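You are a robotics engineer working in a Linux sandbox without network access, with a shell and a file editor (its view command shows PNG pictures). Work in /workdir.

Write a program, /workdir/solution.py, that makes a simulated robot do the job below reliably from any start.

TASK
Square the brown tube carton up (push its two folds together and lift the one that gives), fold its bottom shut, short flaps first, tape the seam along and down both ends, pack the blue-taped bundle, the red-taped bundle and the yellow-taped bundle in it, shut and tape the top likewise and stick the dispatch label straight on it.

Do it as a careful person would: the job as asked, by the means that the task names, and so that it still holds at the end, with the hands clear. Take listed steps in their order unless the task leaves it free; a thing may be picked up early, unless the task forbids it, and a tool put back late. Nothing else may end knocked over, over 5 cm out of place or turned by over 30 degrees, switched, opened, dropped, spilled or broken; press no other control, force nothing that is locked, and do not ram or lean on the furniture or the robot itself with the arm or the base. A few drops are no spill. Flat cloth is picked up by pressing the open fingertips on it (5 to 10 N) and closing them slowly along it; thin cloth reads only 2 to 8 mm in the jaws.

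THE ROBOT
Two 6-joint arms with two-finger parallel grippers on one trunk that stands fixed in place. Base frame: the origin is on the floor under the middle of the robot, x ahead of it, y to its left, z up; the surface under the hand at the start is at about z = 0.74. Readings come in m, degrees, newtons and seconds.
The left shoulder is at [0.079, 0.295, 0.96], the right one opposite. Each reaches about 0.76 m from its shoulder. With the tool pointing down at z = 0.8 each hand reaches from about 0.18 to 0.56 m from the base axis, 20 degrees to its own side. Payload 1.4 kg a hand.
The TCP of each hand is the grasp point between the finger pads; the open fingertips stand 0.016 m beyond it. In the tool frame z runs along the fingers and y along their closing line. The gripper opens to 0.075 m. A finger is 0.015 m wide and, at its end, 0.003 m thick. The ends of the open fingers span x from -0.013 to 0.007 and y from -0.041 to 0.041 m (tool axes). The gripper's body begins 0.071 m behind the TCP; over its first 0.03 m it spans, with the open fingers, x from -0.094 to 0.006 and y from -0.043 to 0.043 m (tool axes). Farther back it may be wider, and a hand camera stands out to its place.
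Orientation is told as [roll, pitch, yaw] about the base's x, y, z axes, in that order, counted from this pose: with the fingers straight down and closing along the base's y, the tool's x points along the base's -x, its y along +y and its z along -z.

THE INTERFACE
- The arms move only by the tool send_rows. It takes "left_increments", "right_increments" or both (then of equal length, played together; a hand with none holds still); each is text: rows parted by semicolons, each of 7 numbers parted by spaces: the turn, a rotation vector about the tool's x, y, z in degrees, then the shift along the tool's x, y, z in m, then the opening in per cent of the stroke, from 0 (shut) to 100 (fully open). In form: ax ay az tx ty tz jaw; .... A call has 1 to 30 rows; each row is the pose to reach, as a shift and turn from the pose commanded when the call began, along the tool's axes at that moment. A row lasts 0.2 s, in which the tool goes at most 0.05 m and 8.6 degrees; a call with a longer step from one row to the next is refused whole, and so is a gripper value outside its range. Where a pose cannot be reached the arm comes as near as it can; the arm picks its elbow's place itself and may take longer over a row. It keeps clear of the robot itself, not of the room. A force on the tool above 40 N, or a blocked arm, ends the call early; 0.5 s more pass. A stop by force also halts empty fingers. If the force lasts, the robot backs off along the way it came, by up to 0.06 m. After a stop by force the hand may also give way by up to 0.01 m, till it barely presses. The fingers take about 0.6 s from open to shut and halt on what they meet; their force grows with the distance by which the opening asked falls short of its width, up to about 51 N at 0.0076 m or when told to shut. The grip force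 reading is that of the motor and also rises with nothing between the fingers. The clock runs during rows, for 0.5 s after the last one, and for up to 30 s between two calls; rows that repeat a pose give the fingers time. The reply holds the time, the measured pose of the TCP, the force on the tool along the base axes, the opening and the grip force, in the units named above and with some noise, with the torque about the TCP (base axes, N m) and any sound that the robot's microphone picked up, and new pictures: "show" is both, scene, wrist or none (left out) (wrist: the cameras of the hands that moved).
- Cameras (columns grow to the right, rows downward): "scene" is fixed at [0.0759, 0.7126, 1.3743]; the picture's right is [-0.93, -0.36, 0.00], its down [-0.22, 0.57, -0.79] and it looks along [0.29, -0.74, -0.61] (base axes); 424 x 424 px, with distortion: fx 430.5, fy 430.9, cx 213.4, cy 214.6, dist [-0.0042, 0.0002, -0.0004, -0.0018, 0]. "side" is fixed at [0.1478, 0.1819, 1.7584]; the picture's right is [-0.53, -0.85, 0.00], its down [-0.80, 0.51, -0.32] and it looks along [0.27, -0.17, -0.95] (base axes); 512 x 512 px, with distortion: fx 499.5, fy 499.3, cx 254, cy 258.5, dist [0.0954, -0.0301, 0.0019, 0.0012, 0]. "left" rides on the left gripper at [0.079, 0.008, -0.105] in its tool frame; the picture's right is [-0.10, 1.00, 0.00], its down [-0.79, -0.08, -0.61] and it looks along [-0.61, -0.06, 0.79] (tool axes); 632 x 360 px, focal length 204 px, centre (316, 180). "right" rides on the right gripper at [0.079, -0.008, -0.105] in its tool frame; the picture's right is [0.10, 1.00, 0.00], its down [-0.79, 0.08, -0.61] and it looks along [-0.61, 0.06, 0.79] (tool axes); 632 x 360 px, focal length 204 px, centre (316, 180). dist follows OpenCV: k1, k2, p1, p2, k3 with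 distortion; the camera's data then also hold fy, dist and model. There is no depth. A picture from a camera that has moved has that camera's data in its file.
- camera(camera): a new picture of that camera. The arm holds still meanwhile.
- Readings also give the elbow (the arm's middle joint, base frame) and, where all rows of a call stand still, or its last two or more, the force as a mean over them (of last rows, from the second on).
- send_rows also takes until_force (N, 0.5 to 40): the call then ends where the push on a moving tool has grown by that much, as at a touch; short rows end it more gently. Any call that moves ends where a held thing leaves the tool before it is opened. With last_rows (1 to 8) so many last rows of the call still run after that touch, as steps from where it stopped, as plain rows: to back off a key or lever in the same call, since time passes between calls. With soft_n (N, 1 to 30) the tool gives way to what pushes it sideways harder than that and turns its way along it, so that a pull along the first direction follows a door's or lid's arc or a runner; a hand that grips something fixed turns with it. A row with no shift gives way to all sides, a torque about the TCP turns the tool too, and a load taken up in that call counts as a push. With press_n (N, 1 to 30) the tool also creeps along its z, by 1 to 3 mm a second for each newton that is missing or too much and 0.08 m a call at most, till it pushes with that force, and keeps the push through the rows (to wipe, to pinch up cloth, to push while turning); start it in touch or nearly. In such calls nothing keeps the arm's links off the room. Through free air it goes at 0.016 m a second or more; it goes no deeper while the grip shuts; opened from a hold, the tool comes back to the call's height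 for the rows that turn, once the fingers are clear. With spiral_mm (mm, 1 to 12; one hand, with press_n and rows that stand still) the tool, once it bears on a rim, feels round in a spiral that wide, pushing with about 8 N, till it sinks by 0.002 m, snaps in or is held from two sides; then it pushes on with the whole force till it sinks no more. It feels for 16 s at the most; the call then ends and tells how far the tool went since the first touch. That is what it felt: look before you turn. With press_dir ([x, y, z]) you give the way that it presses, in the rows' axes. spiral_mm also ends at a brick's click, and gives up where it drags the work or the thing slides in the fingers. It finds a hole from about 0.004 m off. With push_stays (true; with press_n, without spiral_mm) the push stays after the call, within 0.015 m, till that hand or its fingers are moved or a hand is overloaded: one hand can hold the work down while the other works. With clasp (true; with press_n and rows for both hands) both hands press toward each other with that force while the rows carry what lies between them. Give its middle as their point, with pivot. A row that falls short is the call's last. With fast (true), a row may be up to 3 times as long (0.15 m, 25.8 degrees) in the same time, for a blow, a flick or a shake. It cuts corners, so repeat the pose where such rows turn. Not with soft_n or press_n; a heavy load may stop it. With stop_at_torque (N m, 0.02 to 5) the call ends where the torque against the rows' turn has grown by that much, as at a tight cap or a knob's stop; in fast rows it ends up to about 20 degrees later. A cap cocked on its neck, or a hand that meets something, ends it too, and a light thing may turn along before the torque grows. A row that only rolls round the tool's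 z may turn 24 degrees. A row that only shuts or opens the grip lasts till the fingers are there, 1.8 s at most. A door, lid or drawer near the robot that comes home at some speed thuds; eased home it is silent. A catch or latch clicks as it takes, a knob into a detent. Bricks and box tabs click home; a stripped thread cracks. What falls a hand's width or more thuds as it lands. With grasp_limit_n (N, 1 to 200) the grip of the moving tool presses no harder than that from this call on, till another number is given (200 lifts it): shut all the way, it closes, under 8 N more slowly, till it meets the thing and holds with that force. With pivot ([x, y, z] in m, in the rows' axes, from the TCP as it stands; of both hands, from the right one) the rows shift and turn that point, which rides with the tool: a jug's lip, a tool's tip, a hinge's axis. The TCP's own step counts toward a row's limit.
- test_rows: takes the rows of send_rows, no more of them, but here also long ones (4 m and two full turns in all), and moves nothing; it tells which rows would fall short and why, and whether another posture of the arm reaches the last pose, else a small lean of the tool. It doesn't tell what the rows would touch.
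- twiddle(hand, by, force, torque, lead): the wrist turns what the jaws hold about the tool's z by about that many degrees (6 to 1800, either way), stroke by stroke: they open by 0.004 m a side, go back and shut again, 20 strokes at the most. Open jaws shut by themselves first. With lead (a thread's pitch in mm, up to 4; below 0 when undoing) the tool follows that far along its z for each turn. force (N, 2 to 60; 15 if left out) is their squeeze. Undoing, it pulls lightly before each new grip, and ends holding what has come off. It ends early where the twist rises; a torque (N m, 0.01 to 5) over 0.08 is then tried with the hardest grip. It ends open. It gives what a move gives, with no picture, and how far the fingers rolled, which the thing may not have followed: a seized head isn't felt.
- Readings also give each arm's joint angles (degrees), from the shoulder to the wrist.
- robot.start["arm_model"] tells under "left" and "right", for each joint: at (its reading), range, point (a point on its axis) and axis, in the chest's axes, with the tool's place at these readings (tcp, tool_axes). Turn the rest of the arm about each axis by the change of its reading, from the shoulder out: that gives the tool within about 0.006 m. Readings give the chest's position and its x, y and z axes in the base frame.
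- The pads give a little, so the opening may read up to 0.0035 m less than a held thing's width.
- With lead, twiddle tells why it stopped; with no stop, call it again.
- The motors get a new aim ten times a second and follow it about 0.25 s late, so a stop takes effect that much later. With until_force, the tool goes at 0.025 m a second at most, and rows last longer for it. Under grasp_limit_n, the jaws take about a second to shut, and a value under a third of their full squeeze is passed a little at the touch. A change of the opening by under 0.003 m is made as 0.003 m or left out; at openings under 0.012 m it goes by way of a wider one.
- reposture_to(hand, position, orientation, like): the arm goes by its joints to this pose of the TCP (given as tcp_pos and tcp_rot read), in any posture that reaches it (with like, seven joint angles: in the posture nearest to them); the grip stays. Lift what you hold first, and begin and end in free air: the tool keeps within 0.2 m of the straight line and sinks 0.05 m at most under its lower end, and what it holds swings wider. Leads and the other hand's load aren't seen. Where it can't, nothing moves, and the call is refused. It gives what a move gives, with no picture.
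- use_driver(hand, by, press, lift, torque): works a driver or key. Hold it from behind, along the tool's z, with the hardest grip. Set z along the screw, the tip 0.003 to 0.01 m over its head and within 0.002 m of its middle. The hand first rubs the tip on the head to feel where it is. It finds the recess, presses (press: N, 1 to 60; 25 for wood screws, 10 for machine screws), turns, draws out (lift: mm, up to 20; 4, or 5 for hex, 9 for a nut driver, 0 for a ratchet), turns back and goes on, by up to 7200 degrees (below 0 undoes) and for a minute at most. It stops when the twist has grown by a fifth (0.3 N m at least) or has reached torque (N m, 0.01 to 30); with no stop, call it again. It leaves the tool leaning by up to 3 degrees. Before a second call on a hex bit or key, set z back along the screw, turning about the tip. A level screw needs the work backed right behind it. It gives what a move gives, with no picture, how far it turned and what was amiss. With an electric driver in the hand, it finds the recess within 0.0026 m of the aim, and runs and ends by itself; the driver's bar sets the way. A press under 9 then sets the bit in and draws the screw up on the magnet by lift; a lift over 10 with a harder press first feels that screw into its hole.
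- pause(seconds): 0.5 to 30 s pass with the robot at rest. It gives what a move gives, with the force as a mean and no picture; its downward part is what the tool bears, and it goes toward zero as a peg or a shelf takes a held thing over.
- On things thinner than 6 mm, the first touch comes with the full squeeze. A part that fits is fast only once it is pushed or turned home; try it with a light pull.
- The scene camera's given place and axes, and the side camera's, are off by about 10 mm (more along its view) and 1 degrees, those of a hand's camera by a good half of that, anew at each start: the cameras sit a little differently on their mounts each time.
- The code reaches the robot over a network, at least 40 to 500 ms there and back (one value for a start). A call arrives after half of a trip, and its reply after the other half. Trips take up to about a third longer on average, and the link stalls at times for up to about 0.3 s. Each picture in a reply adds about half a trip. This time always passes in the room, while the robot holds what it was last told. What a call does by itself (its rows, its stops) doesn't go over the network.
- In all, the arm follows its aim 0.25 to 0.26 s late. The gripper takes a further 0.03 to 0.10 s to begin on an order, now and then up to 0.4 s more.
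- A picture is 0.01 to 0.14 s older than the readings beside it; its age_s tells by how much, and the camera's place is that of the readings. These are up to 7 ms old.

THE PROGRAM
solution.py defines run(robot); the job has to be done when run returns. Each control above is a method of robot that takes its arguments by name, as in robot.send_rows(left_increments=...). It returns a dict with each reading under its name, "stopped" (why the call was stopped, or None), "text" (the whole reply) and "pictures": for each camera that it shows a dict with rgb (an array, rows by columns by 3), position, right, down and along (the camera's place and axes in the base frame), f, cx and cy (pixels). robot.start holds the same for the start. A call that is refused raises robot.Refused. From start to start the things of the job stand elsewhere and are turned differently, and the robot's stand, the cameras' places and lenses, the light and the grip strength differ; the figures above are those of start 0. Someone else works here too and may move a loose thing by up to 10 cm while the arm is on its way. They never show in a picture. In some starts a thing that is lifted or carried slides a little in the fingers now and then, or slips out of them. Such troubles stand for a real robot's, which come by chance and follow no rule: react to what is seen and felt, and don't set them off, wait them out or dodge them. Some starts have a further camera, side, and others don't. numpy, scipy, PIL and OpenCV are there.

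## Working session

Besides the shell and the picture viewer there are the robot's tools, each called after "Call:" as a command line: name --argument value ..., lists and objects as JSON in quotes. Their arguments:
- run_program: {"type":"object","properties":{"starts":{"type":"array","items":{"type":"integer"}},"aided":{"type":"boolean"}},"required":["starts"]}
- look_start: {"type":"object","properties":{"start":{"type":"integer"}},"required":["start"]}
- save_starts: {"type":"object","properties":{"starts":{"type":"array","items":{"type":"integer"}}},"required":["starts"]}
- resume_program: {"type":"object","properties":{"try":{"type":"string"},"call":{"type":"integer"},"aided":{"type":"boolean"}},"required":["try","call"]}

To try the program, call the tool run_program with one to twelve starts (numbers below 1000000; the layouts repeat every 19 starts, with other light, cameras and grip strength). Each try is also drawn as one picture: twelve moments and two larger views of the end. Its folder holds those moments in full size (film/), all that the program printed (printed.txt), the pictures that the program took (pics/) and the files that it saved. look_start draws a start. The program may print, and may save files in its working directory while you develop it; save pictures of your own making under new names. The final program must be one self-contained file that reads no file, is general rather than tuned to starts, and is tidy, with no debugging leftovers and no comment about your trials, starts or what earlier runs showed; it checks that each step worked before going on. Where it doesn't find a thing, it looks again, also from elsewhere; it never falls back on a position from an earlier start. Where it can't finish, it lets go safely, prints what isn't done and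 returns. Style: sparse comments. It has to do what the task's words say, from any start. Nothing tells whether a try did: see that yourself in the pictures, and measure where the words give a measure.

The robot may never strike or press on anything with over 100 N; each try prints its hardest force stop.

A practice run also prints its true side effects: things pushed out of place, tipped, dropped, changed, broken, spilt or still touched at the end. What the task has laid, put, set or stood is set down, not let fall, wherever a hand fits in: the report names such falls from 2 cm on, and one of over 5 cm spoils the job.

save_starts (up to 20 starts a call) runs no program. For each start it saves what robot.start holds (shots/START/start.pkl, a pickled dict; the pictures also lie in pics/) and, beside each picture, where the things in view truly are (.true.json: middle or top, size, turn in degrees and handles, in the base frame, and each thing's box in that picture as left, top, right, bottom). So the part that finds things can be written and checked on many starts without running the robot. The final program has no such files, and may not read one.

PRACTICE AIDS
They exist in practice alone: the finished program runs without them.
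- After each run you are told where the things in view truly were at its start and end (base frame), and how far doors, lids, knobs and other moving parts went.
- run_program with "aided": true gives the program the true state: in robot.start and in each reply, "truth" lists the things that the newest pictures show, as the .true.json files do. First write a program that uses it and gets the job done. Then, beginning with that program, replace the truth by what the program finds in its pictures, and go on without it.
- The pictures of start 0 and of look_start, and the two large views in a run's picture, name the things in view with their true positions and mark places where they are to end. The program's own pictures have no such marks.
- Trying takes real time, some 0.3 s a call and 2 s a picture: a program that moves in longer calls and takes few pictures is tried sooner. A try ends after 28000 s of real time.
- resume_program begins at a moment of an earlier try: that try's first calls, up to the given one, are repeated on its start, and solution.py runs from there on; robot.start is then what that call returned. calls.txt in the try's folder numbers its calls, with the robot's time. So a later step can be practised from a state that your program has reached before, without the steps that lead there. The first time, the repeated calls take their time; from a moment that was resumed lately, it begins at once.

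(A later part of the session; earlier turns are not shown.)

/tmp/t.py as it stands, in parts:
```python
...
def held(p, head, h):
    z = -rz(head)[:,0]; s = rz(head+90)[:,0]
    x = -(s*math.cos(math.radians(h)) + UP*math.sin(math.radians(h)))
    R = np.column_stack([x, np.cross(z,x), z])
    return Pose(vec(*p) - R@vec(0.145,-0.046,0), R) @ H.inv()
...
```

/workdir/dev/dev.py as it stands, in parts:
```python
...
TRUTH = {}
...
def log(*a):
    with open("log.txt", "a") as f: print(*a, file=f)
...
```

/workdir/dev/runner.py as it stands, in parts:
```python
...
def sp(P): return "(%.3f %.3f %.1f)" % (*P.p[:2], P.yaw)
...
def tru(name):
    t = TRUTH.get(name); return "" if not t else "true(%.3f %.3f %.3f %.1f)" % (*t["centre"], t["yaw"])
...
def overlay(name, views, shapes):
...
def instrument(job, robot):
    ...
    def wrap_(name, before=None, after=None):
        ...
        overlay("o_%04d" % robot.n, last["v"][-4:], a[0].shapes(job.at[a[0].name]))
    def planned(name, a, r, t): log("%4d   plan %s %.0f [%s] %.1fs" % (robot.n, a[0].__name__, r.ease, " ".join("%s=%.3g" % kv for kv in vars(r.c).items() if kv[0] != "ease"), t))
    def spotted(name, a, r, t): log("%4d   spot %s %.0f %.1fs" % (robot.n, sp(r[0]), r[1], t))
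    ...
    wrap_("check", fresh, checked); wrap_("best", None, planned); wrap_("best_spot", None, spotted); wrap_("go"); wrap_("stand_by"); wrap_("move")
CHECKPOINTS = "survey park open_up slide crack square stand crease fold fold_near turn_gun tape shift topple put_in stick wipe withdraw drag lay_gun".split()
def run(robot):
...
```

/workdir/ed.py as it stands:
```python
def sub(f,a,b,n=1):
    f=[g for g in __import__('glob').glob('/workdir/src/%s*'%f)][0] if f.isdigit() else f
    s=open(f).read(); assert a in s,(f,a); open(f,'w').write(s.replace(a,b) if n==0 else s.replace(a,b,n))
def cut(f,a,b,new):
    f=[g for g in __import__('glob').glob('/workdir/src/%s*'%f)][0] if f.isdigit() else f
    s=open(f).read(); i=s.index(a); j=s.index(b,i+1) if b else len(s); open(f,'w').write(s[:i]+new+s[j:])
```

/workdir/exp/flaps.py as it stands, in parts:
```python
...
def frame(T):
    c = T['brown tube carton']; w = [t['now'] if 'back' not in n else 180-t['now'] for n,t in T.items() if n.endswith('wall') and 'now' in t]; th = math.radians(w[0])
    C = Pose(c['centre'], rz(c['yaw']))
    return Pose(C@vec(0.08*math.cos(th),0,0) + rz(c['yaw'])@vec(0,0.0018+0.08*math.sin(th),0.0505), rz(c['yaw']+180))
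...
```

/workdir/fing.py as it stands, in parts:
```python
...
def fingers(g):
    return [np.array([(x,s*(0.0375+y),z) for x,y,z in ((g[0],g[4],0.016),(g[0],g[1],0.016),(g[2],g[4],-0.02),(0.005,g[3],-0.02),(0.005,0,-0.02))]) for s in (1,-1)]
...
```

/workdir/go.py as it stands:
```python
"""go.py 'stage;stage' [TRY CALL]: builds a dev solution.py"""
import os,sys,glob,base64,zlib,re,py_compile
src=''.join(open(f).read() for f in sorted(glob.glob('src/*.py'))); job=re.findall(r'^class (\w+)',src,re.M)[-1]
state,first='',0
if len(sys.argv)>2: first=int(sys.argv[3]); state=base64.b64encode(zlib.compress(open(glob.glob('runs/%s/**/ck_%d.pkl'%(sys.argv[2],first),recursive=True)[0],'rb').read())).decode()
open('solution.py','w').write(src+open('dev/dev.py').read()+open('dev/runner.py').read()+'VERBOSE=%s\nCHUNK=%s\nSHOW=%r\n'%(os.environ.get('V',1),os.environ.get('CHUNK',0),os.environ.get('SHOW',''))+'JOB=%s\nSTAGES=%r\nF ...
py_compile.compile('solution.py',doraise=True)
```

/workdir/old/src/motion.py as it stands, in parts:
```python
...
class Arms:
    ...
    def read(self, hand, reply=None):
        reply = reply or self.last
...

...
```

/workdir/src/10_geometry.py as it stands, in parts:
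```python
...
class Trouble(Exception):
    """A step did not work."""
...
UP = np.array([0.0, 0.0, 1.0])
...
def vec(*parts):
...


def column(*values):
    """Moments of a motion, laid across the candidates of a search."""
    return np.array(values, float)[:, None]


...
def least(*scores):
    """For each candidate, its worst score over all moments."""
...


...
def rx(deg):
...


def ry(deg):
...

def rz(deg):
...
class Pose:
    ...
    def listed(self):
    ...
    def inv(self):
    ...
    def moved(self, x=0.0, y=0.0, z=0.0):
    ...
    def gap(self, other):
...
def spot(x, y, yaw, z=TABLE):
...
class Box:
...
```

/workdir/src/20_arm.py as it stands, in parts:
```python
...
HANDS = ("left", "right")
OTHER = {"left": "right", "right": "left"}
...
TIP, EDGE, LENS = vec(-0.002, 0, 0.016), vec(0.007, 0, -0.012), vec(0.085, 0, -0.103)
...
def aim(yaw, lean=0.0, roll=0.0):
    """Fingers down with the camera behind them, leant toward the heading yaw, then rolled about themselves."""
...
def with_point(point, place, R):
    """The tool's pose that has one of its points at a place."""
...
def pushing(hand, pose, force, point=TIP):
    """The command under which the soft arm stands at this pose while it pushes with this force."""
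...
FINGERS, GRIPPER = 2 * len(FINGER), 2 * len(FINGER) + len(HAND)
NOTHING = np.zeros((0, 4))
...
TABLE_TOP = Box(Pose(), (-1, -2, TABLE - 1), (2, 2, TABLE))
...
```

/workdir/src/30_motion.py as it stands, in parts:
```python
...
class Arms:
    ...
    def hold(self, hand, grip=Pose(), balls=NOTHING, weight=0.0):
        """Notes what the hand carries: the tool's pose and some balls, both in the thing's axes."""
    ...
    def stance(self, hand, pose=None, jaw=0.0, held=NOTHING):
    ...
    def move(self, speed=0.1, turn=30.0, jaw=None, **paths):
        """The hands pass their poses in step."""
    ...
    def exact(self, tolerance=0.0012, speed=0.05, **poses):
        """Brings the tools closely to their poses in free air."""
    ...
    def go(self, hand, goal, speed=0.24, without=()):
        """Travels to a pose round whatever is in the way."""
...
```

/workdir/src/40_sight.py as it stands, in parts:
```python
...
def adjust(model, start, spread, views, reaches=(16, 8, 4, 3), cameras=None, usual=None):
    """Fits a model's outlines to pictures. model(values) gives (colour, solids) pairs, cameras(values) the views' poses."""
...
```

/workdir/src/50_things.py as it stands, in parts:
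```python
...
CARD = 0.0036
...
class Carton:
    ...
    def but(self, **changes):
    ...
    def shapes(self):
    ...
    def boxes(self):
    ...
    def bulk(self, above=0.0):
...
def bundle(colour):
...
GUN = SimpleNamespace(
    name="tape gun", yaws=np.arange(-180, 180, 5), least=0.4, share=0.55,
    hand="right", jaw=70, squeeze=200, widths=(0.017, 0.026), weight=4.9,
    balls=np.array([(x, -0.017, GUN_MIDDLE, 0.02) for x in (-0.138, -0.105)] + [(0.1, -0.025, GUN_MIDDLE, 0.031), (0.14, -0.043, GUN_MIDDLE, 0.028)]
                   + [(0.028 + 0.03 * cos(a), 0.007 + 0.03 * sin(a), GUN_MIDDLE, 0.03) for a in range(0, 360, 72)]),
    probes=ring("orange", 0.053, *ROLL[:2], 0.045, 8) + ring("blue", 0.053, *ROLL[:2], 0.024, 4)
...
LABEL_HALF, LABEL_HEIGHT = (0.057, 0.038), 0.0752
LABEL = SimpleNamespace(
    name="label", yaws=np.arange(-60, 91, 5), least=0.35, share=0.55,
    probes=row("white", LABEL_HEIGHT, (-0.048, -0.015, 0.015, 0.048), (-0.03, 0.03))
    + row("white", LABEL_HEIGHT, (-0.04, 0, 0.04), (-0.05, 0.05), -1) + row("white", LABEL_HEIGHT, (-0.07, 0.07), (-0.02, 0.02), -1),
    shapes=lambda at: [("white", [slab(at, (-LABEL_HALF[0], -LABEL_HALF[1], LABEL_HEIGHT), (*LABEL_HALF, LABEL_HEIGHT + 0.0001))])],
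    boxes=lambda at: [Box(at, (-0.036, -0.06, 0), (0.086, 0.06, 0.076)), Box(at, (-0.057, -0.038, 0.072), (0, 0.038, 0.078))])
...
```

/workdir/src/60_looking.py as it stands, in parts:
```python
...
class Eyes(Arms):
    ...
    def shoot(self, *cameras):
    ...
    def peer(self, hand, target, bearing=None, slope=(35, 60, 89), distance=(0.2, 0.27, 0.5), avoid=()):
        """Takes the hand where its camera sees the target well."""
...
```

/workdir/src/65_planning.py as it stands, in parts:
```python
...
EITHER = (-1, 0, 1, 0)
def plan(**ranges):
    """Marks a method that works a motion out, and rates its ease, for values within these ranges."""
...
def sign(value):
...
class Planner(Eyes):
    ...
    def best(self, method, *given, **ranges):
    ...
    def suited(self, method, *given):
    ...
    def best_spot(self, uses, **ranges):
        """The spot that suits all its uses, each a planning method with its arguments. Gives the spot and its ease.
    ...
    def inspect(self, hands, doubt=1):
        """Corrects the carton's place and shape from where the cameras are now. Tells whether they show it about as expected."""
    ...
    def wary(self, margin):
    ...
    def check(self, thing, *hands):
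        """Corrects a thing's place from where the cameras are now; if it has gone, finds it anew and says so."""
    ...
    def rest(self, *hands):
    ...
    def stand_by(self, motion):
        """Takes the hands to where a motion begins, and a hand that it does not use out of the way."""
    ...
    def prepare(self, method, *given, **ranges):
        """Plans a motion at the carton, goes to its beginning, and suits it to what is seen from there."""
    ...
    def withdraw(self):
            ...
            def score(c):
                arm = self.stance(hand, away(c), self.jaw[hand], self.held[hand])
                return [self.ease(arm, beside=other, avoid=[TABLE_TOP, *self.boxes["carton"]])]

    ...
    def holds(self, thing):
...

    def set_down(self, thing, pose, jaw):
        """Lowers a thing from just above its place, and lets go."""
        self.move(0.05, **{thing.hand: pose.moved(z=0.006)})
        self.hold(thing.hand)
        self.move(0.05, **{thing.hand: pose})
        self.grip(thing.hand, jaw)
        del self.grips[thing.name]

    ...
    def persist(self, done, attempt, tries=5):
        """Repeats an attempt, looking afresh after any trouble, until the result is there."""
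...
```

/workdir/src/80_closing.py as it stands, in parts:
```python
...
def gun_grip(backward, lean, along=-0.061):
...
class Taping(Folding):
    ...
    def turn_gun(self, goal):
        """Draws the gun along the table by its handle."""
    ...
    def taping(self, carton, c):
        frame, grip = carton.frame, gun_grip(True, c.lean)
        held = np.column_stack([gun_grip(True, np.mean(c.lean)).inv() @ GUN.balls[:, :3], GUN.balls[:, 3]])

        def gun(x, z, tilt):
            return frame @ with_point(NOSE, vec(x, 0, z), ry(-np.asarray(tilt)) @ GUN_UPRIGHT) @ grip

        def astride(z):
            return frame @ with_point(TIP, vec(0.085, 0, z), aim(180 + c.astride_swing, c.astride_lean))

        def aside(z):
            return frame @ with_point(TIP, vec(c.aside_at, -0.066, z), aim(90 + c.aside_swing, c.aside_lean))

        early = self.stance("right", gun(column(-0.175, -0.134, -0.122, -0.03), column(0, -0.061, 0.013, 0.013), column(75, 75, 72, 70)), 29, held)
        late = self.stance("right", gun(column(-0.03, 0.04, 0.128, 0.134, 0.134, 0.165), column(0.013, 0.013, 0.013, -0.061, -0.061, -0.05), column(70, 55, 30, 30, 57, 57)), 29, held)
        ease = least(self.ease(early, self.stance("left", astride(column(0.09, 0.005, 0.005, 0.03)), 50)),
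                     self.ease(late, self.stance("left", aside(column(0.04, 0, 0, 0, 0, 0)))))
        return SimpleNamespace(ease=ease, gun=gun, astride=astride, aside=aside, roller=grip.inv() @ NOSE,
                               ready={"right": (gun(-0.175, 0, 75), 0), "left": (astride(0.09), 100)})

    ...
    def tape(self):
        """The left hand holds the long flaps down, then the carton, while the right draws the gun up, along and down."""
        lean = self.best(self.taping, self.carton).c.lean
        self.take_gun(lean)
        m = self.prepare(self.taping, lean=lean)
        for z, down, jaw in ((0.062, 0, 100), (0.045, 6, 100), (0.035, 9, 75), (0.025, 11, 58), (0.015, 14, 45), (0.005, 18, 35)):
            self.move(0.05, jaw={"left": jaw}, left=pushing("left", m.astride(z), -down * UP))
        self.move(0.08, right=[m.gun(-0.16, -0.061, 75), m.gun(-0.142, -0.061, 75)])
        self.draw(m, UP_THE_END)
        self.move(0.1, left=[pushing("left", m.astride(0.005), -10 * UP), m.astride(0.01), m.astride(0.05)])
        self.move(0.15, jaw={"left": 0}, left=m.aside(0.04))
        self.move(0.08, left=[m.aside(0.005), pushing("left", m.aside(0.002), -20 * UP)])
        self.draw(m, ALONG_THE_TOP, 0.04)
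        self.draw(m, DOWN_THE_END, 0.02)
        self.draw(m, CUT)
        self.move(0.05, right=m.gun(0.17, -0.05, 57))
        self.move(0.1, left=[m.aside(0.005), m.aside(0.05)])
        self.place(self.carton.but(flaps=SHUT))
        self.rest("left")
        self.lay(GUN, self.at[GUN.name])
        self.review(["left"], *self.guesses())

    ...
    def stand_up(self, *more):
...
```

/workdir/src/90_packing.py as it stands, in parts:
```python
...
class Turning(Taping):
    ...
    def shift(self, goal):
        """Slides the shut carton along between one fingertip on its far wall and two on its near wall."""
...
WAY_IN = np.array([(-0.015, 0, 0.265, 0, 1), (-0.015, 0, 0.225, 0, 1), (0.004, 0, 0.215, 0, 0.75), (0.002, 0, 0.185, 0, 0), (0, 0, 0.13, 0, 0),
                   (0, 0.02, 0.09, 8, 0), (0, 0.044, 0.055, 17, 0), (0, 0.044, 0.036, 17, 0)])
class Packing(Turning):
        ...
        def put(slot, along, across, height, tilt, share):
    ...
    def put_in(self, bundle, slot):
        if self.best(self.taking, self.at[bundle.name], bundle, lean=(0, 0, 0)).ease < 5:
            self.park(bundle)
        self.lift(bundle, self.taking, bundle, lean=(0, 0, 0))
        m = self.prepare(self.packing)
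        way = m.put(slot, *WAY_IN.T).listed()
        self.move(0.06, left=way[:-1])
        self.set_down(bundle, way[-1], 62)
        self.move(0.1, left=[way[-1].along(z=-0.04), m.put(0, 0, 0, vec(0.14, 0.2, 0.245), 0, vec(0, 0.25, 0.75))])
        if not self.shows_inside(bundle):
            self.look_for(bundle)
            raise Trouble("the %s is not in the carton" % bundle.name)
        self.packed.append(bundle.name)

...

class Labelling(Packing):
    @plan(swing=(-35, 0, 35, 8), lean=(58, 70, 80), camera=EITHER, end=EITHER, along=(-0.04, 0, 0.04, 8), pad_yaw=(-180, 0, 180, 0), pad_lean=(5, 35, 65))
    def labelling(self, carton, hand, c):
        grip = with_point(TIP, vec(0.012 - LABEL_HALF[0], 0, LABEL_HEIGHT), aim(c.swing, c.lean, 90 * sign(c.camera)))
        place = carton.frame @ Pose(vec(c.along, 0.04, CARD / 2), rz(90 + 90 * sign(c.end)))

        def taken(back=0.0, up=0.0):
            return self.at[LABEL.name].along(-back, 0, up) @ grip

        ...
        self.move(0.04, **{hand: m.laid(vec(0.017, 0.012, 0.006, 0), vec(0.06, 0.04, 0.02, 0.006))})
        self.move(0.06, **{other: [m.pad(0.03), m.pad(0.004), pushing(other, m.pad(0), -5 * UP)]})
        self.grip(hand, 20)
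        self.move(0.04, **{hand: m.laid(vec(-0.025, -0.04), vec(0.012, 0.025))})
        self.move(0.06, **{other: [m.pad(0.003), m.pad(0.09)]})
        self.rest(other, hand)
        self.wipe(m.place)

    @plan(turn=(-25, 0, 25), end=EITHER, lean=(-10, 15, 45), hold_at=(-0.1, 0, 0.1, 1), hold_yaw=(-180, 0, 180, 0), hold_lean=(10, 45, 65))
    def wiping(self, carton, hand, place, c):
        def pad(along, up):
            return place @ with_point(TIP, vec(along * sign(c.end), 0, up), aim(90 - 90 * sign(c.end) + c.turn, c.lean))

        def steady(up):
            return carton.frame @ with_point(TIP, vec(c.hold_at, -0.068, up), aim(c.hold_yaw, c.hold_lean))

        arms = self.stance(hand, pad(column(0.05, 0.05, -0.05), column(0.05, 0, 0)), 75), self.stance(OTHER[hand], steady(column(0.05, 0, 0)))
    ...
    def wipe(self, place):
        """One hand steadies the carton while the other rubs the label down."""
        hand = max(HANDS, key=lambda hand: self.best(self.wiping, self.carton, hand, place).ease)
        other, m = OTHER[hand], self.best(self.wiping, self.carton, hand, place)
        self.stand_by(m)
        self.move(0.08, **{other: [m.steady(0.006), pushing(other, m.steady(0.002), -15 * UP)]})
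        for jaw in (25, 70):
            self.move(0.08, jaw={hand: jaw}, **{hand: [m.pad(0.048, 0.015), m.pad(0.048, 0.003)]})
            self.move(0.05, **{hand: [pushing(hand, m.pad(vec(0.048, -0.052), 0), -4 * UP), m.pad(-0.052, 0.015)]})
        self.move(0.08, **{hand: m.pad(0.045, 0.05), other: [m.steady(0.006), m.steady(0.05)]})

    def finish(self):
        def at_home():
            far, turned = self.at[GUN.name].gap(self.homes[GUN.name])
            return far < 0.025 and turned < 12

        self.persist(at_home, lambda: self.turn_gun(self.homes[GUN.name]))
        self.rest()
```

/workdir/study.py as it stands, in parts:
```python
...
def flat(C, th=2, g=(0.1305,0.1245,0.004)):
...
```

```bash
cd /workdir && python3 - <<'E'
from ed import *
sub('65','''    def set_down(self, thing''','''    def views_of_load(self, hand, *cameras):
        balls, self.held[hand] = self.held[hand], NOTHING
        views = self.shoot(*cameras, *self.fixed)
        self.held[hand] = balls
        return views

    def check_grip(self, thing, *hands):
        """Sees how a carried thing has slid between the pads."""
        views, tool = self.views_of_load(thing.hand, *hands), self.tool(thing.hand)
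        grip = lambda v: self.grips[thing.name] @ Pose((v[0], 0, v[1]), ry(v[2]))
        fit = adjust(lambda v: thing.shapes(tool @ grip(v).inv()), (0, 0, 0), (0.006, 0.004, 4), views, (24, 12, 6, 3))
        if not self.holds(thing):
            raise Trouble("the %s has slipped" % thing.name)
        if fit.share > thing.share and fit.matched > 15:
            self.grips[thing.name] = grip(fit.values)
            self.hold(thing.hand, self.grips[thing.name], thing.balls, thing.weight)
        return fit

    def set_down(self, thing''')
sub('80','''        frame, grip = carton.frame, gun_grip(True, c.lean)
''','''        frame, grip = carton.frame, self.grips.get(GUN.name) or gun_grip(True, c.lean)
''')
sub('80','''        m = self.prepare(self.taping, lean=lean)
''','''        m = self.prepare(self.taping, lean=lean)
        self.check_grip(GUN, *HANDS)
        m = self.suited(self.taping, self.carton, m.c)
''')
sub('90','''        m = self.prepare(self.packing)
        way = m.put(slot, *WAY_IN.T).listed()
''','''        m, meant = self.prepare(self.packing), self.grips[bundle.name]
        self.check_grip(bundle, "left")
        way = (m.put(slot, *WAY_IN.T) @ meant.inv() @ self.grips[bundle.name]).listed()
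''')
cut('90','class Labelling','    @plan(turn=(-25','''LABEL_BALLS = np.array([(x, y, LABEL_HEIGHT - 0.35 * (x + 0.045), 0.02) for x in (-0.02, 0.01, 0.04) for y in (-0.02, 0.02)])
NIPPED = vec(0.012 - LABEL_HALF[0], 0, 0)


class Labelling(Packing):
    @plan(swing=(-35, 0, 35, 8), lean=(58, 70, 80), camera=EITHER, end=EITHER, along=(-0.04, 0, 0.04, 8), pad_yaw=(-180, 0, 180, 0), pad_lean=(5, 35, 65))
    def labelling(self, carton, hand, c):
        place = carton.frame @ Pose(vec(c.along, 0.038, CARD / 2), rz(90 + 90 * sign(c.end)))

        def grip(lean, ahead=0.0, up=0.0):
            return with_point(TIP, NIPPED + vec(ahead, 0, up), aim(c.swing, lean, 90 * sign(c.camera)))

        def taken(back=0.0, up=0.0):
            return self.at[LABEL.name] @ grip(c.lean, -back, LABEL_HEIGHT + up)

        def laid(ahead, up, slid=Pose()):
            return place @ slid.inv() @ grip(c.lean - 5, ahead - 0.005, up)

        def pad(up):
            return place @ with_point(TIP, vec(0.025, 0, up), aim(c.pad_yaw, c.pad_lean))

        taking = self.stance(hand, taken(column(0.035, 0, 0.04), column(0.01, 0, 0.07)), 35)
        laying = self.stance(hand, laid(column(0.02, 0, -0.04), column(0.09, 0.006, 0.025)))
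        ease = least(self.ease(taking, avoid=[carton.bulk()], without=[LABEL.name]), 10 + laying.gap(carton.bulk(), FINGERS),
                     self.ease(laying, self.stance(OTHER[hand], pad(column(0.09, 0, 0)), 30)))
        return SimpleNamespace(ease=ease, grip=grip, taken=taken, laid=laid, pad=pad, place=place, ready={hand: (taken(0.035, 0.01), 35)})

    def label_shows(self, views, at):
        """The fit of a label that lies flat at about this pose, or None."""
        fit = adjust(lambda v: LABEL.shapes(at @ spot(*v, z=-LABEL_HEIGHT)), (0, 0, 0), (0.01, 0.01, 5), views, (20, 10, 5, 3))
        return fit if fit.share > 0.5 and fit.matched > 20 else None

    def label_in_hand(self, hand, flat):
        """How the drooping label is shifted and turned in the fingers."""
        def sheet(v):
            at = flat @ spot(*v[:3], z=0) @ Pose(NIPPED, ry(v[3]) @ rx(v[4]))
            edges = [at @ vec(x, vec(-1, 1) * LABEL_HALF[1], -v[5] * x * x) for x in np.linspace(-0.012, 0.102, 4)]
            return [("white", [np.vstack(pair) for pair in zip(edges, edges[1:])])]

        other = OTHER[hand]
        self.peer(other, flat.p, slope=(45, 70, 89), distance=(0.17, 0.22, 0.4), avoid=self.wary(0.03))
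        fit = adjust(sheet, (0, 0, 0, 0, 0, 1), (0.004, 0.004, 5, 8, 6, 1), self.views_of_load(hand, other), (20, 10, 5, 3))
        return spot(*fit.values[:3], z=0) if fit.share > 0.6 and fit.matched > 20 else Pose()

    def take_label(self, hand, m):
        self.stand_by(m)
        if not self.check(LABEL, hand):
            return False
        self.exact(**{hand: m.taken()})
        self.grip(hand, 0)
        self.move(0.06, **{hand: m.taken(vec(0.01, 0.04, 0.05), vec(0.015, 0.07, 0.12))})
        self.hold(hand, m.grip(m.c.lean, up=LABEL_HEIGHT), LABEL_BALLS)
        if self.label_shows(self.views_of_load(hand, hand), self.at[LABEL.name].moved(z=LABEL_HEIGHT)):
            self.hold(hand)
            return False
        self.label = "in hand"
        return True

    def lay_label(self, hand, m):
        """One hand lays the label down, far end first, and lets go of it once the other presses on it."""
        other = OTHER[hand]
        self.go(hand, m.laid(0.02, 0.09), 0.15)
        self.grip(other, 30)
        slid = self.label_in_hand(hand, self.tool(hand) @ m.grip(90).inv())
        self.hold(hand)
        self.boxes["label in hand"] = [Box(m.place, (-0.05, -0.04, 0), (0.08, 0.04, 0.07))]
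        self.go(other, m.pad(0.1))
        del self.boxes["label in hand"]
        self.inspect(HANDS)
        m = self.suited(self.labelling, self.carton, hand, m.c)
        self.label = "laid"
        self.move(0.04, **{hand: m.laid(vec(0.02, 0.017, 0.012, 0.006, 0), vec(0.09, 0.06, 0.04, 0.02, 0.006), slid)})
        self.move(0.06, **{other: [m.pad(0.03), m.pad(0.004), pushing(other, m.pad(0), -5 * UP)]})
        self.grip(hand, 20)
        self.move(0.04, **{hand: m.laid(vec(-0.025, -0.04), vec(0.012, 0.025), slid)})
        self.move(0.06, **{other: [m.pad(0.003), m.pad(0.09)]})
        self.rest(other, hand)

    def advance_label(self):
        carton = self.carton
        if self.label == "laid":
            return self.wipe(carton.frame @ self.label_place)
        if self.label == "on feeder":
            self.labeller = max(HANDS, key=lambda hand: self.best(self.labelling, carton, hand).ease)
        hand, m = self.labeller, self.best(self.labelling, carton, self.labeller, **self.label_grip)
        if self.label == "on feeder" and m.ease < 5:
            for hand in HANDS:
                goal, ease = self.best_spot(lambda at: [(self.labelling, carton.but(at=at), hand), (self.shifting, carton, at)],
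                                            x=(0.3, carton.at.p[0], 0.6), y=(-0.3, carton.at.p[1], 0.25), yaw=(100, carton.at.yaw % 360, 200))
                if ease > m.ease + 5:
                    return self.shift(goal)
        if self.label == "in hand" or self.take_label(self.labeller, m):
            self.label_grip = {name: getattr(m.c, name) for name in ("swing", "lean", "camera")}
            self.label_place = carton.frame.inv() @ m.place
            self.lay_label(self.labeller, m)

    def stick(self):
        self.label, self.label_grip = "on feeder", {}
        self.persist(lambda: self.label == "rubbed down", self.advance_label, 8)
        place = self.carton.frame @ self.label_place
        self.rest("left")
        self.peer("right", place.p, slope=(50, 75, 89), avoid=self.wary(0.03))
        fit = self.label_shows(self.shoot("right", *self.fixed), place)
        if not fit or abs(fit.values[2]) > 8:
            raise Trouble("the label does not lie straight on the carton")

''')
sub('90','''m.steady(0.05)]})
''','''m.steady(0.05)]})
        self.label = "rubbed down"
''')
open('src/95_run.py','w').write('''

# ---------------------------------------------------------------- the job

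def run(robot):
    job = Labelling(robot)
    steps = [("find the things", job.survey), ("clear the work place", job.clear_table), ("square the carton up", job.square_up),
             ("stand it bottom up", job.stand_up), ("shut and tape the bottom", job.close), ("turn the carton over", job.turn_over),
             ("stand it top up", lambda: job.stand_up(job.packing)), ("pack the bundles", job.pack), ("shut and tape the top", job.close),
             ("stick the label on", job.stick), ("put the tape gun back", job.finish)]
    for k, (_, step) in enumerate(steps):
        try:
            step()
        except (Trouble, robot.Refused) as trouble:
            print("Not done: %s. Reason: %s." % ("; ".join(name for name, _ in steps[k:]), trouble))
            return job.give_up()
''')
cut('90','    def finish(self)',None,'''    def gun_at_home(self):
        far, turned = self.at[GUN.name].gap(self.homes[GUN.name]) if GUN.name in self.homes else (0, 0)
        return far < 0.025 and turned < 12

    def finish(self):
        self.persist(self.gun_at_home, lambda: self.turn_gun(self.homes[GUN.name]))
        self.rest()

    def give_up(self):
        for step in (self.free_hands, self.finish):
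            try:
                step()
            except (Trouble, self.robot.Refused):
                pass
''')
sub('65','''avoid=[TABLE_TOP, *self.boxes["carton"]])]''','''avoid=[TABLE_TOP, *self.boxes.get("carton", ())])]''')
# dev
sub('dev/runner.py','''    def planned(''','''    def gripped(name, a, r, t):
        th = a[0]; at = job.tool(th.hand) @ job.grips[th.name].inv(); n = {"tape gun": "blue tape gun"}.get(th.name, th.name.replace(" ", "-taped "))
        log("%4d   grip %s %s share %.2f n %d est %s %s tilt %s" % (robot.n, th.name, np.round(r.values * (1000, 1000, 1), 1), r.share, r.matched, np.round(at @ vec(0, 0, 0.029 if th is GUN else 0.0175), 3), tru(n), TRUTH.get(n, {}).get("tilt")))
        overlay("o_%04d" % robot.n, last["v"][-4:], th.shapes(at))
    def result(name, a, r, t): log("%4d   %s %s" % (robot.n, name, sp(r) if isinstance(r, Pose) else (np.round(r.values, 3), round(r.share, 2)) if hasattr(r, "values") else r), tru("dispatch label") if "label" in name else "")
    wrap_("check_grip", fresh, gripped)
    for name in ("tape_shows", "shows_inside", "label_shows", "label_in_hand"): wrap_(name, None, result)
    def planned(''')
sub('dev/runner.py','put_in stick wipe withdraw drag lay_gun','put_in stick take_label lay_label wipe free_hands drag finish')
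sub('go.py',"src=''.join(open(f).read() for f in sorted(glob.glob('src/*.py')))","sys.argv[1]=sys.argv[1].replace('ALL','survey;clear_table;square_up;stand_up;close;turn_over;job.stand_up(job.packing);pack;close;stick;finish')\nfor k in range(12,0,-1): sys.argv[1]=sys.argv[1].replace('FROM%d'%k,';'.join('survey;clear_table;square_up;stand_up;close;turn_over;job.stand_up(job.packing);pack;close;stick;finish'.split(';')[k:]))\nsrc=''.join(open(f).read() for f in sorted(glob.glob('src/*.py')))")
E
python3 go.py ALL
```

```text
(no output)
```

Call:
run_program --starts '[1,2,4,7,17]' --aided true

```text
start 1: the program ran to its end; ended at 56 s after 32 calls; force stops 0; side effects: none; picture: runs/104_start1/film.png
truly, at the start (base frame, m): brown tube carton middle [0.331, -0.141, 0.742], turned -77.0 degrees; blue-taped bundle middle [0.366, 0.041, 0.758], turned -94.0 degrees; brown tube carton inside top [0.287, -0.151, 0.823], turned -77.0 degrees; red-taped bundle middle [0.408, 0.126, 0.758], turned -92.0 degrees; yellow-taped bundle middle [0.42, 0.266, 0.758], turned 133.0 degrees; dispatch label middle [0.587, -0.348, 0.815], turned -93.0 degrees; brown tube carton back wall middle [0.366, -0.297, 0.751], turned to 178.0 degrees (shut 90.0, open 0.0); brown tube carton back bottom flap middle [0.277, -0.317, 0.751], turned to 0.0 degrees (shut 90.0, open 0.0); brown tube carton front bottom flap middle [0.241, -0.161, 0.742], turned to 0.0 degrees (shut 90.0, open 0.0); brown tube carton left wall middle [0.322, -0.102, 0.748], turned to 2.0 degrees (shut 90.0, open 0.0); brown tube carton left bottom flap middle [0.236, -0.121, 0.748], turned to 0.0 degrees (shut 90.0, open 0.0); brown tube carton back top flap middle [0.455, -0.276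, 0.751], turned to 0.0 degrees (shut 90.0, open 0.0); brown tube carton front top flap middle [0.42, -0.12, 0.742], turned to 0.0 degrees (shut 90.0, open 0.0); brown tube carton left top flap middle [0.407, -0.082, 0.748], turned to 0.0 degrees (shut 90.0, open 0.0); label feeder middle [0.613, -0.349, 0.777], turned -93.0 degrees; blue tape gun middle [0.393, -0.548, 0.769], turned 5.0 degrees
truly, at the end (base frame, m): brown tube carton middle [0.331, -0.141, 0.742], turned -77.0 degrees; blue-taped bundle middle [0.366, 0.041, 0.758], turned -94.0 degrees; brown tube carton inside top [0.287, -0.151, 0.823], turned -77.0 degrees; red-taped bundle middle [0.408, 0.126, 0.758], turned -92.0 degrees; yellow-taped bundle middle [0.42, 0.266, 0.758], turned 133.0 degrees; dispatch label middle [0.587, -0.348, 0.815], turned -93.0 degrees; brown tube carton back wall middle [0.366, -0.297, 0.751], turned to 178.0 degrees (shut 90.0, open 0.0); brown tube carton back bottom flap middle [0.277, -0.317, 0.751], turned to 0.0 degrees (shut 90.0, open 0.0); brown tube carton back top flap middle [0.455, -0.276, 0.751], turned to 0.0 degrees (shut 90.0, open 0.0); blue tape gun middle [0.393, -0.548, 0.769], turned 5.0 degrees; label feeder middle [0.613, -0.349, 0.777], turned -93.0 degrees; brown tube carton front bottom flap middle [0.241, -0.161, 0.742], turned to 0.0 degrees (shut 90.0, open 0.0); brown tube carton front top flap middle [0.42, -0.12, 0.742], turned to 0.0 degrees (shut 90.0, open 0.0); brown tube carton left wall middle [0.322, -0.102, 0.748], turned to 2.0 degrees (shut 90.0, open 0.0); brown tube carton left bottom flap middle [0.236, -0.121, 0.748], turned to 0.0 degrees (shut 90.0, open 0.0); brown tube carton left top flap middle [0.407, -0.082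, 0.748], turned to 0.0 degrees (shut 90.0, open 0.0)
truly, parts that move: brown tube carton back wall turns from 90 (shut) to 0 (open) degrees: 178 at the start, 178 to 178 on the way, 178 at the end; brown tube carton back bottom flap turns from 90 (shut) to 0 (open) degrees: 0 at the start, 0 to 0 on the way, 0 at the end; brown tube carton front bottom flap turns from 90 (shut) to 0 (open) degrees: 0 at the start, 0 to 0 on the way, 0 at the end; brown tube carton left wall turns from 90 (shut) to 0 (open) degrees: 2 at the start, 2 to 2 on the way, 2 at the end; brown tube carton left bottom flap turns from 90 (shut) to 0 (open) degrees: 0 at the start, 0 to 0 on the way, 0 at the end; brown tube carton back top flap turns from 90 (shut) to 0 (open) degrees: 0 at the start, 0 to 0 on the way, 0 at the end; brown tube carton front top flap turns from 90 (shut) to 0 (open) degrees: 0 at the start, 0 to 0 on the way, 0 at the end; brown tube carton left top flap turns from 90 (shut) to 0 (open) degrees: 0 at the start, 0 to 0 on the way, 0 at the end
TROUBLE survey no way for the right hand

start 2: the program ran to its end; ended at 43 s after 29 calls; force stops 0; side effects: none; picture: runs/104_start2/film.png
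truly, at the start (base frame, m): brown tube carton middle [0.389, -0.238, 0.742], turned -90.0 degrees; blue-taped bundle middle [0.552, -0.115, 0.758], turned 7.0 degrees; brown tube carton inside top [0.344, -0.237, 0.823], turned -90.0 degrees; red-taped bundle middle [0.377, 0.029, 0.758], turned -84.0 degrees; yellow-taped bundle middle [0.332, 0.158, 0.758], turned -116.0 degrees; dispatch label middle [0.56, -0.427, 0.815], turned -106.0 degrees; brown tube carton back bottom flap middle [0.297, -0.397, 0.751], turned to 0.0 degrees (shut 90.0, open 0.0); brown tube carton back wall middle [0.388, -0.397, 0.751], turned to 178.0 degrees (shut 90.0, open 0.0); brown tube carton front bottom flap middle [0.298, -0.237, 0.742], turned to 0.0 degrees (shut 90.0, open 0.0); brown tube carton left bottom flap middle [0.302, -0.197, 0.748], turned to 0.0 degrees (shut 90.0, open 0.0); brown tube carton left wall middle [0.389, -0.197, 0.748], turned to 2.0 degrees (shut 90.0, open 0.0); brown tube carton back top flap middle [0.479, -0.398, 0.751], turned to 0.0 degrees (shut 90.0, open 0.0); brown tube carton front top flap middle [0.48, -0.238, 0.742], turned to 0.0 degrees (shut 90.0, open 0.0); brown tube carton left top flap middle [0.477, -0.198, 0.748], turned to 0.0 degrees (shut 90.0, open 0.0); blue tape gun middle [0.393, -0.598, 0.769], turned 5.0 degrees; label feeder middle [0.585, -0.434, 0.777], turned -106.0 degrees
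truly, at the end (base frame, m): brown tube carton middle [0.389, -0.238, 0.742], turned -90.0 degrees; blue-taped bundle middle [0.552, -0.115, 0.758], turned 7.0 degrees; brown tube carton inside top [0.344, -0.237, 0.823], turned -90.0 degrees; red-taped bundle middle [0.377, 0.029, 0.758], turned -84.0 degrees; yellow-taped bundle middle [0.332, 0.158, 0.758], turned -116.0 degrees; dispatch label middle [0.56, -0.427, 0.815], turned -106.0 degrees; brown tube carton back wall middle [0.388, -0.397, 0.751], turned to 178.0 degrees (shut 90.0, open 0.0); brown tube carton back top flap middle [0.479, -0.398, 0.751], turned to 0.0 degrees (shut 90.0, open 0.0); brown tube carton back bottom flap middle [0.297, -0.397, 0.751], turned to 0.0 degrees (shut 90.0, open 0.0); brown tube carton front top flap middle [0.48, -0.238, 0.742], turned to 0.0 degrees (shut 90.0, open 0.0); brown tube carton front bottom flap middle [0.298, -0.237, 0.742], turned to 0.0 degrees (shut 90.0, open 0.0); brown tube carton left wall middle [0.389, -0.197, 0.748], turned to 2.0 degrees (shut 90.0, open 0.0); label feeder middle [0.585, -0.434, 0.777], turned -106.0 degrees; brown tube carton left top flap middle [0.477, -0.198, 0.748], turned to 0.0 degrees (shut 90.0, open 0.0); brown tube carton left bottom flap middle [0.302, -0.197, 0.748], turned to 0.0 degrees (shut 90.0, open 0.0); blue tape gun middle [0.393, -0.598, 0.769], turned 5.0 degrees
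truly, parts that move: brown tube carton back bottom flap turns from 90 (shut) to 0 (open) degrees: 0 at the start, 0 to 0 on the way, 0 at the end; brown tube carton back wall turns from 90 (shut) to 0 (open) degrees: 178 at the start, 178 to 178 on the way, 178 at the end; brown tube carton front bottom flap turns from 90 (shut) to 0 (open) degrees: 0 at the start, 0 to 0 on the way, 0 at the end; brown tube carton left bottom flap turns from 90 (shut) to 0 (open) degrees: 0 at the start, 0 to 0 on the way, 0 at the end; brown tube carton left wall turns from 90 (shut) to 0 (open) degrees: 2 at the start, 2 to 2 on the way, 2 at the end; brown tube carton back top flap turns from 90 (shut) to 0 (open) degrees: 0 at the start, 0 to 0 on the way, 0 at the end; brown tube carton front top flap turns from 90 (shut) to 0 (open) degrees: 0 at the start, 0 to 0 on the way, 0 at the end; brown tube carton left top flap turns from 90 (shut) to 0 (open) degrees: 0 at the start, 0 to 0 on the way, 0 at the end
TROUBLE survey no way for the right hand

start 4: the program ran to its end; ended at 630 s after 381 calls; force stops 0; side effects: none; picture: runs/104_start4/film.png
truly, at the start (base frame, m): brown tube carton middle [0.343, -0.011, 0.742], turned -71.0 degrees; blue-taped bundle middle [0.445, 0.186, 0.758], turned -94.0 degrees; brown tube carton inside top [0.301, -0.025, 0.823], turned -71.0 degrees; red-taped bundle middle [0.477, 0.265, 0.758], turned -89.0 degrees; yellow-taped bundle middle [0.498, 0.382, 0.758], turned 109.0 degrees; dispatch label middle [0.705, -0.185, 0.815], turned -101.0 degrees; brown tube carton front bottom flap middle [0.256, -0.04, 0.742], turned to 0.0 degrees (shut 90.0, open 0.0); brown tube carton left bottom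 flap middle [0.247, -0.001, 0.748], turned to 0.0 degrees (shut 90.0, open 0.0); brown tube carton left wall middle [0.33, 0.027, 0.748], turned to 2.0 degrees (shut 90.0, open 0.0); brown tube carton back bottom flap middle [0.308, -0.192, 0.751], turned to 0.0 degrees (shut 90.0, open 0.0); brown tube carton back wall middle [0.394, -0.162, 0.751], turned to 178.0 degrees (shut 90.0, open 0.0); brown tube carton left top flap middle [0.413, 0.055, 0.748], turned to 0.0 degrees (shut 90.0, open 0.0); brown tube carton front top flap middle [0.429, 0.019, 0.742], turned to 0.0 degrees (shut 90.0, open 0.0); brown tube carton back top flap middle [0.481, -0.133, 0.751], turned to 0.0 degrees (shut 90.0, open 0.0); blue tape gun middle [0.443, -0.398, 0.769], turned 5.0 degrees
truly, at the end (base frame, m): brown tube carton middle [0.368, 0.18, 0.742], turned -83.0 degrees; blue-taped bundle middle [0.422, 0.5, 0.758], turned -107.0 degrees; brown tube carton inside top [0.323, 0.175, 0.824], turned -83.0 degrees; red-taped bundle middle [0.433, 0.584, 0.758], turned -107.0 degrees; yellow-taped bundle middle [0.434, 0.668, 0.758], turned -107.0 degrees; dispatch label middle [0.705, -0.185, 0.815], turned -101.0 degrees; brown tube carton front top flap middle [0.458, 0.191, 0.742], turned to -0.3 degrees (shut 90.0, open 0.0); brown tube carton left top flap middle [0.45, 0.231, 0.748], turned to 0.7 degrees (shut 90.0, open 0.0); brown tube carton right top flap middle [0.479, -0.008, 0.746], turned to 1.1 degrees (shut 90.0, open 0.0); brown tube carton back top flap middle [0.478, 0.033, 0.752], turned to -1.2 degrees (shut 90.0, open 0.0); brown tube carton right wall middle [0.392, -0.018, 0.745], turned to 2.0 degrees (shut 90.0, open 0.0); brown tube carton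 left wall middle [0.363, 0.22, 0.749], turned to 2.0 degrees (shut 90.0, open 0.0); leaflet middle [0.731, 0.113, 0.873], turned -92.0 degrees; brown tube carton back wall middle [0.387, 0.022, 0.751], turned to 178.0 degrees (shut 90.0, open 0.0); label feeder middle [0.731, -0.19, 0.777], turned -101.0 degrees; brown tube carton back bottom flap middle [0.296, 0.011, 0.751], turned to 0.3 degrees (shut 90.0, open 0.0)
truly, parts that move: brown tube carton front bottom flap turns from 90 (shut) to 0 (open) degrees: 0 at the start, 0 to 1 on the way, 0.6 at the end; brown tube carton left bottom flap turns from 90 (shut) to 0 (open) degrees: 0 at the start, -0.2 to 0 on the way, -0.2 at the end; brown tube carton left wall turns from 90 (shut) to 0 (open) degrees: 2 at the start, 2 to 21.6 on the way, 2 at the end; brown tube carton back bottom flap turns from 90 (shut) to 0 (open) degrees: 0 at the start, 0 to 0.4 on the way, 0.3 at the end; brown tube carton back wall turns from 90 (shut) to 0 (open) degrees: 178 at the start, 158.4 to 178 on the way, 178 at the end; brown tube carton left top flap turns from 90 (shut) to 0 (open) degrees: 0 at the start, 0 to 6.8 on the way, 0.7 at the end; brown tube carton front top flap turns from 90 (shut) to 0 (open) degrees: 0 at the start, -5.7 to 0.2 on the way, -0.3 at the end; brown tube carton back top flap turns from 90 (shut) to 0 (open) degrees: 0 at the start, -3.2 to 0 on the way, -1.2 at the end
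TROUBLE square_up several attempts have failed

start 7: the program ran to its end; ended at 1911 s after 976 calls; force stops 0; side effects: tc label is still touched; picture: runs/104_start7/film.png
truly, at the start (base frame, m): brown tube carton middle [0.505, -0.138, 0.742], turned -95.0 degrees; blue-taped bundle middle [0.547, 0.083, 0.758], turned -86.0 degrees; brown tube carton inside top [0.461, -0.134, 0.823], turned -95.0 degrees; red-taped bundle middle [0.535, 0.157, 0.758], turned -92.0 degrees; yellow-taped bundle middle [0.539, 0.31, 0.758], turned 20.0 degrees; dispatch label middle [0.714, -0.306, 0.815], turned -117.0 degrees; blue tape gun middle [0.493, -0.498, 0.769], turned 5.0 degrees; brown tube carton right bottom flap middle [0.4, -0.329, 0.745], turned to -0.0 degrees (shut 90.0, open 0.0); brown tube carton back bottom flap middle [0.4, -0.289, 0.751], turned to 0.0 degrees (shut 90.0, open 0.0); brown tube carton left bottom flap middle [0.422, -0.09, 0.748], turned to 0.0 degrees (shut 90.0, open 0.0); brown tube carton right wall middle [0.487, -0.338, 0.745], turned to 2.0 degrees (shut 90.0, open 0.0); brown tube carton back wall middle [0.49, -0.297, 0.751], turned to 178.0 degrees (shut 90.0, open 0.0); brown tube carton front bottom flap middle [0.414, -0.13, 0.742], turned to 0.0 degrees (shut 90.0, open 0.0); brown tube carton left wall middle [0.509, -0.098, 0.748], turned to 2.0 degrees (shut 90.0, open 0.0); brown tube carton back top flap middle [0.581, -0.306, 0.751], turned to 0.0 degrees (shut 90.0, open 0.0); brown tube carton left top flap middle [0.596, -0.106, 0.748], turned to 0.0 degrees (shut 90.0, open 0.0)
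truly, at the end (base frame, m): brown tube carton middle [0.425, -0.109, 0.792], turned 145.0 degrees; dispatch label middle [0.372, -0.049, 0.932], turned -106.0 degrees; brown tube carton right top flap middle [0.405, 0.005, 0.839], turned to 89.9 degrees (shut 90.0, open 0.0); brown tube carton front top flap middle [0.448, -0.075, 0.843], turned to 90.2 degrees (shut 90.0, open 0.0); brown tube carton back top flap middle [0.495, -0.007, 0.843], turned to 90.2 degrees (shut 90.0, open 0.0); brown tube carton right wall middle [0.371, 0.028, 0.792], turned to 89.9 degrees (shut 90.0, open 0.0); brown tube carton back wall middle [0.518, 0.026, 0.792], turned to 90.1 degrees (shut 90.0, open 0.0); brown tube carton left top flap middle [0.538, -0.087, 0.839], turned to 89.9 degrees (shut 90.0, open 0.0); brown tube carton left wall middle [0.572, -0.11, 0.792], turned to 89.9 degrees (shut 90.0, open 0.0); leaflet middle [0.802, 0.019, 0.873], turned -93.0 degrees
truly, parts that move: brown tube carton right bottom flap turns from 90 (shut) to 0 (open) degrees: -0 at the start, -0 to 102.1 on the way, 89.7 at the end; brown tube carton back bottom flap turns from 90 (shut) to 0 (open) degrees: 0 at the start, -6.8 to 90.3 on the way, 89.8 at the end; brown tube carton left bottom flap turns from 90 (shut) to 0 (open) degrees: 0 at the start, -0.4 to 134 on the way, 89.7 at the end; brown tube carton right wall turns from 90 (shut) to 0 (open) degrees: 2 at the start, 2 to 122.5 on the way, 89.9 at the end; brown tube carton back wall turns from 90 (shut) to 0 (open) degrees: 178 at the start, 57.5 to 178 on the way, 90.1 at the end; brown tube carton front bottom flap turns from 90 (shut) to 0 (open) degrees: 0 at the start, -1.1 to 90.3 on the way, 89.8 at the end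; brown tube carton left wall turns from 90 (shut) to 0 (open) degrees: 2 at the start, 2 to 122.5 on the way, 89.9 at the end; brown tube carton back top flap turns from 90 (shut) to 0 (open) degrees: 0 at the start, -5 to 90.3 on the way, 90.2 at the end
TROUBLE stick a move was cut short (out of reach)

start 17: the program ran to its end; ended at 978 s after 663 calls; force stops 0; side effects: none; picture: runs/104_start17/film.png
truly, at the start (base frame, m): brown tube carton middle [0.36, -0.09, 0.742], turned -90.0 degrees; blue-taped bundle middle [0.376, 0.097, 0.758], turned -97.0 degrees; brown tube carton inside top [0.315, -0.09, 0.823], turned -90.0 degrees; red-taped bundle middle [0.348, 0.184, 0.758], turned 96.0 degrees; yellow-taped bundle middle [0.426, 0.324, 0.758], turned 135.0 degrees; dispatch label middle [0.585, -0.3, 0.815], turned -90.0 degrees; brown tube carton front bottom flap middle [0.269, -0.09, 0.742], turned to 0.0 degrees (shut 90.0, open 0.0); brown tube carton left bottom flap middle [0.273, -0.05, 0.748], turned to 0.0 degrees (shut 90.0, open 0.0); brown tube carton left wall middle [0.36, -0.05, 0.748], turned to 2.0 degrees (shut 90.0, open 0.0); brown tube carton back bottom flap middle [0.269, -0.25, 0.751], turned to 0.0 degrees (shut 90.0, open 0.0); brown tube carton back wall middle [0.36, -0.25, 0.751], turned to 178.0 degrees (shut 90.0, open 0.0); brown tube carton right bottom flap middle [0.272, -0.29, 0.745], turned to -0.0 degrees (shut 90.0, open 0.0); brown tube carton front top flap middle [0.451, -0.09, 0.742], turned to 0.0 degrees (shut 90.0, open 0.0); brown tube carton left top flap middle [0.447, -0.05, 0.748], turned to 0.0 degrees (shut 90.0, open 0.0); brown tube carton right wall middle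 [0.36, -0.29, 0.745], turned to 2.0 degrees (shut 90.0, open 0.0); brown tube carton back top flap middle [0.451, -0.25, 0.751], turned to 0.0 degrees (shut 90.0, open 0.0)
truly, at the end (base frame, m): brown tube carton middle [0.449, -0.07, 0.871], turned -27.0 degrees; blue-taped bundle middle [0.283, 0.551, 0.758], turned -155.0 degrees; brown tube carton inside top [0.486, 0.003, 0.916], turned -27.0 degrees; red-taped bundle middle [0.348, 0.612, 0.758], turned 25.0 degrees; yellow-taped bundle middle [0.411, 0.677, 0.758], turned 25.0 degrees; dispatch label middle [0.585, -0.3, 0.815], turned -90.0 degrees; brown tube carton front bottom flap middle [0.458, -0.053, 0.958], turned to 29.0 degrees (shut 90.0, open 0.0); brown tube carton left bottom flap middle [0.413, 0.04, 0.921], turned to 85.9 degrees (shut 90.0, open 0.0); brown tube carton back bottom flap middle [0.511, 0.056, 0.956], turned to 34.9 degrees (shut 90.0, open 0.0); brown tube carton left wall middle [0.377, 0.058, 0.871], turned to 90.2 degrees (shut 90.0, open 0.0); brown tube carton back wall middle [0.522, 0.076, 0.871], turned to 89.8 degrees (shut 90.0, open 0.0); brown tube carton right bottom flap middle [0.558, -0.034, 0.922], turned to 85.2 degrees (shut 90.0, open 0.0); blue tape gun middle [0.306, -0.206, 0.789], turned 92.0 degrees; brown tube carton left top flap middle [0.377, 0.058, 0.784], turned to 0.2 degrees (shut 90.0, open 0.0); brown tube carton front top flap middle [0.448, -0.071, 0.78], turned to -1.3 degrees (shut 90.0, open 0.0); brown tube carton right wall middle [0.594, -0.052, 0.871], turned to 90.2 degrees (shut 90.0, open 0.0)
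truly, parts that move: brown tube carton front bottom flap turns from 90 (shut) to 0 (open) degrees: 0 at the start, -4.1 to 52.9 on the way, 29 at the end; brown tube carton left bottom flap turns from 90 (shut) to 0 (open) degrees: 0 at the start, -0.1 to 119.1 on the way, 85.9 at the end; brown tube carton left wall turns from 90 (shut) to 0 (open) degrees: 2 at the start, 2 to 123 on the way, 90.2 at the end; brown tube carton back bottom flap turns from 90 (shut) to 0 (open) degrees: 0 at the start, -7.6 to 52.4 on the way, 34.9 at the end; brown tube carton back wall turns from 90 (shut) to 0 (open) degrees: 178 at the start, 57 to 178 on the way, 89.8 at the end; brown tube carton right bottom flap turns from 90 (shut) to 0 (open) degrees: -0 at the start, -0 to 93.6 on the way, 85.2 at the end; brown tube carton front top flap turns from 90 (shut) to 0 (open) degrees: 0 at the start, -4.8 to 5.6 on the way, -1.3 at the end; brown tube carton left top flap turns from 90 (shut) to 0 (open) degrees: 0 at the start, 0 to 5.9 on the way, 0.2 at the end
TROUBLE close the tape gun is nowhere to be seen
```

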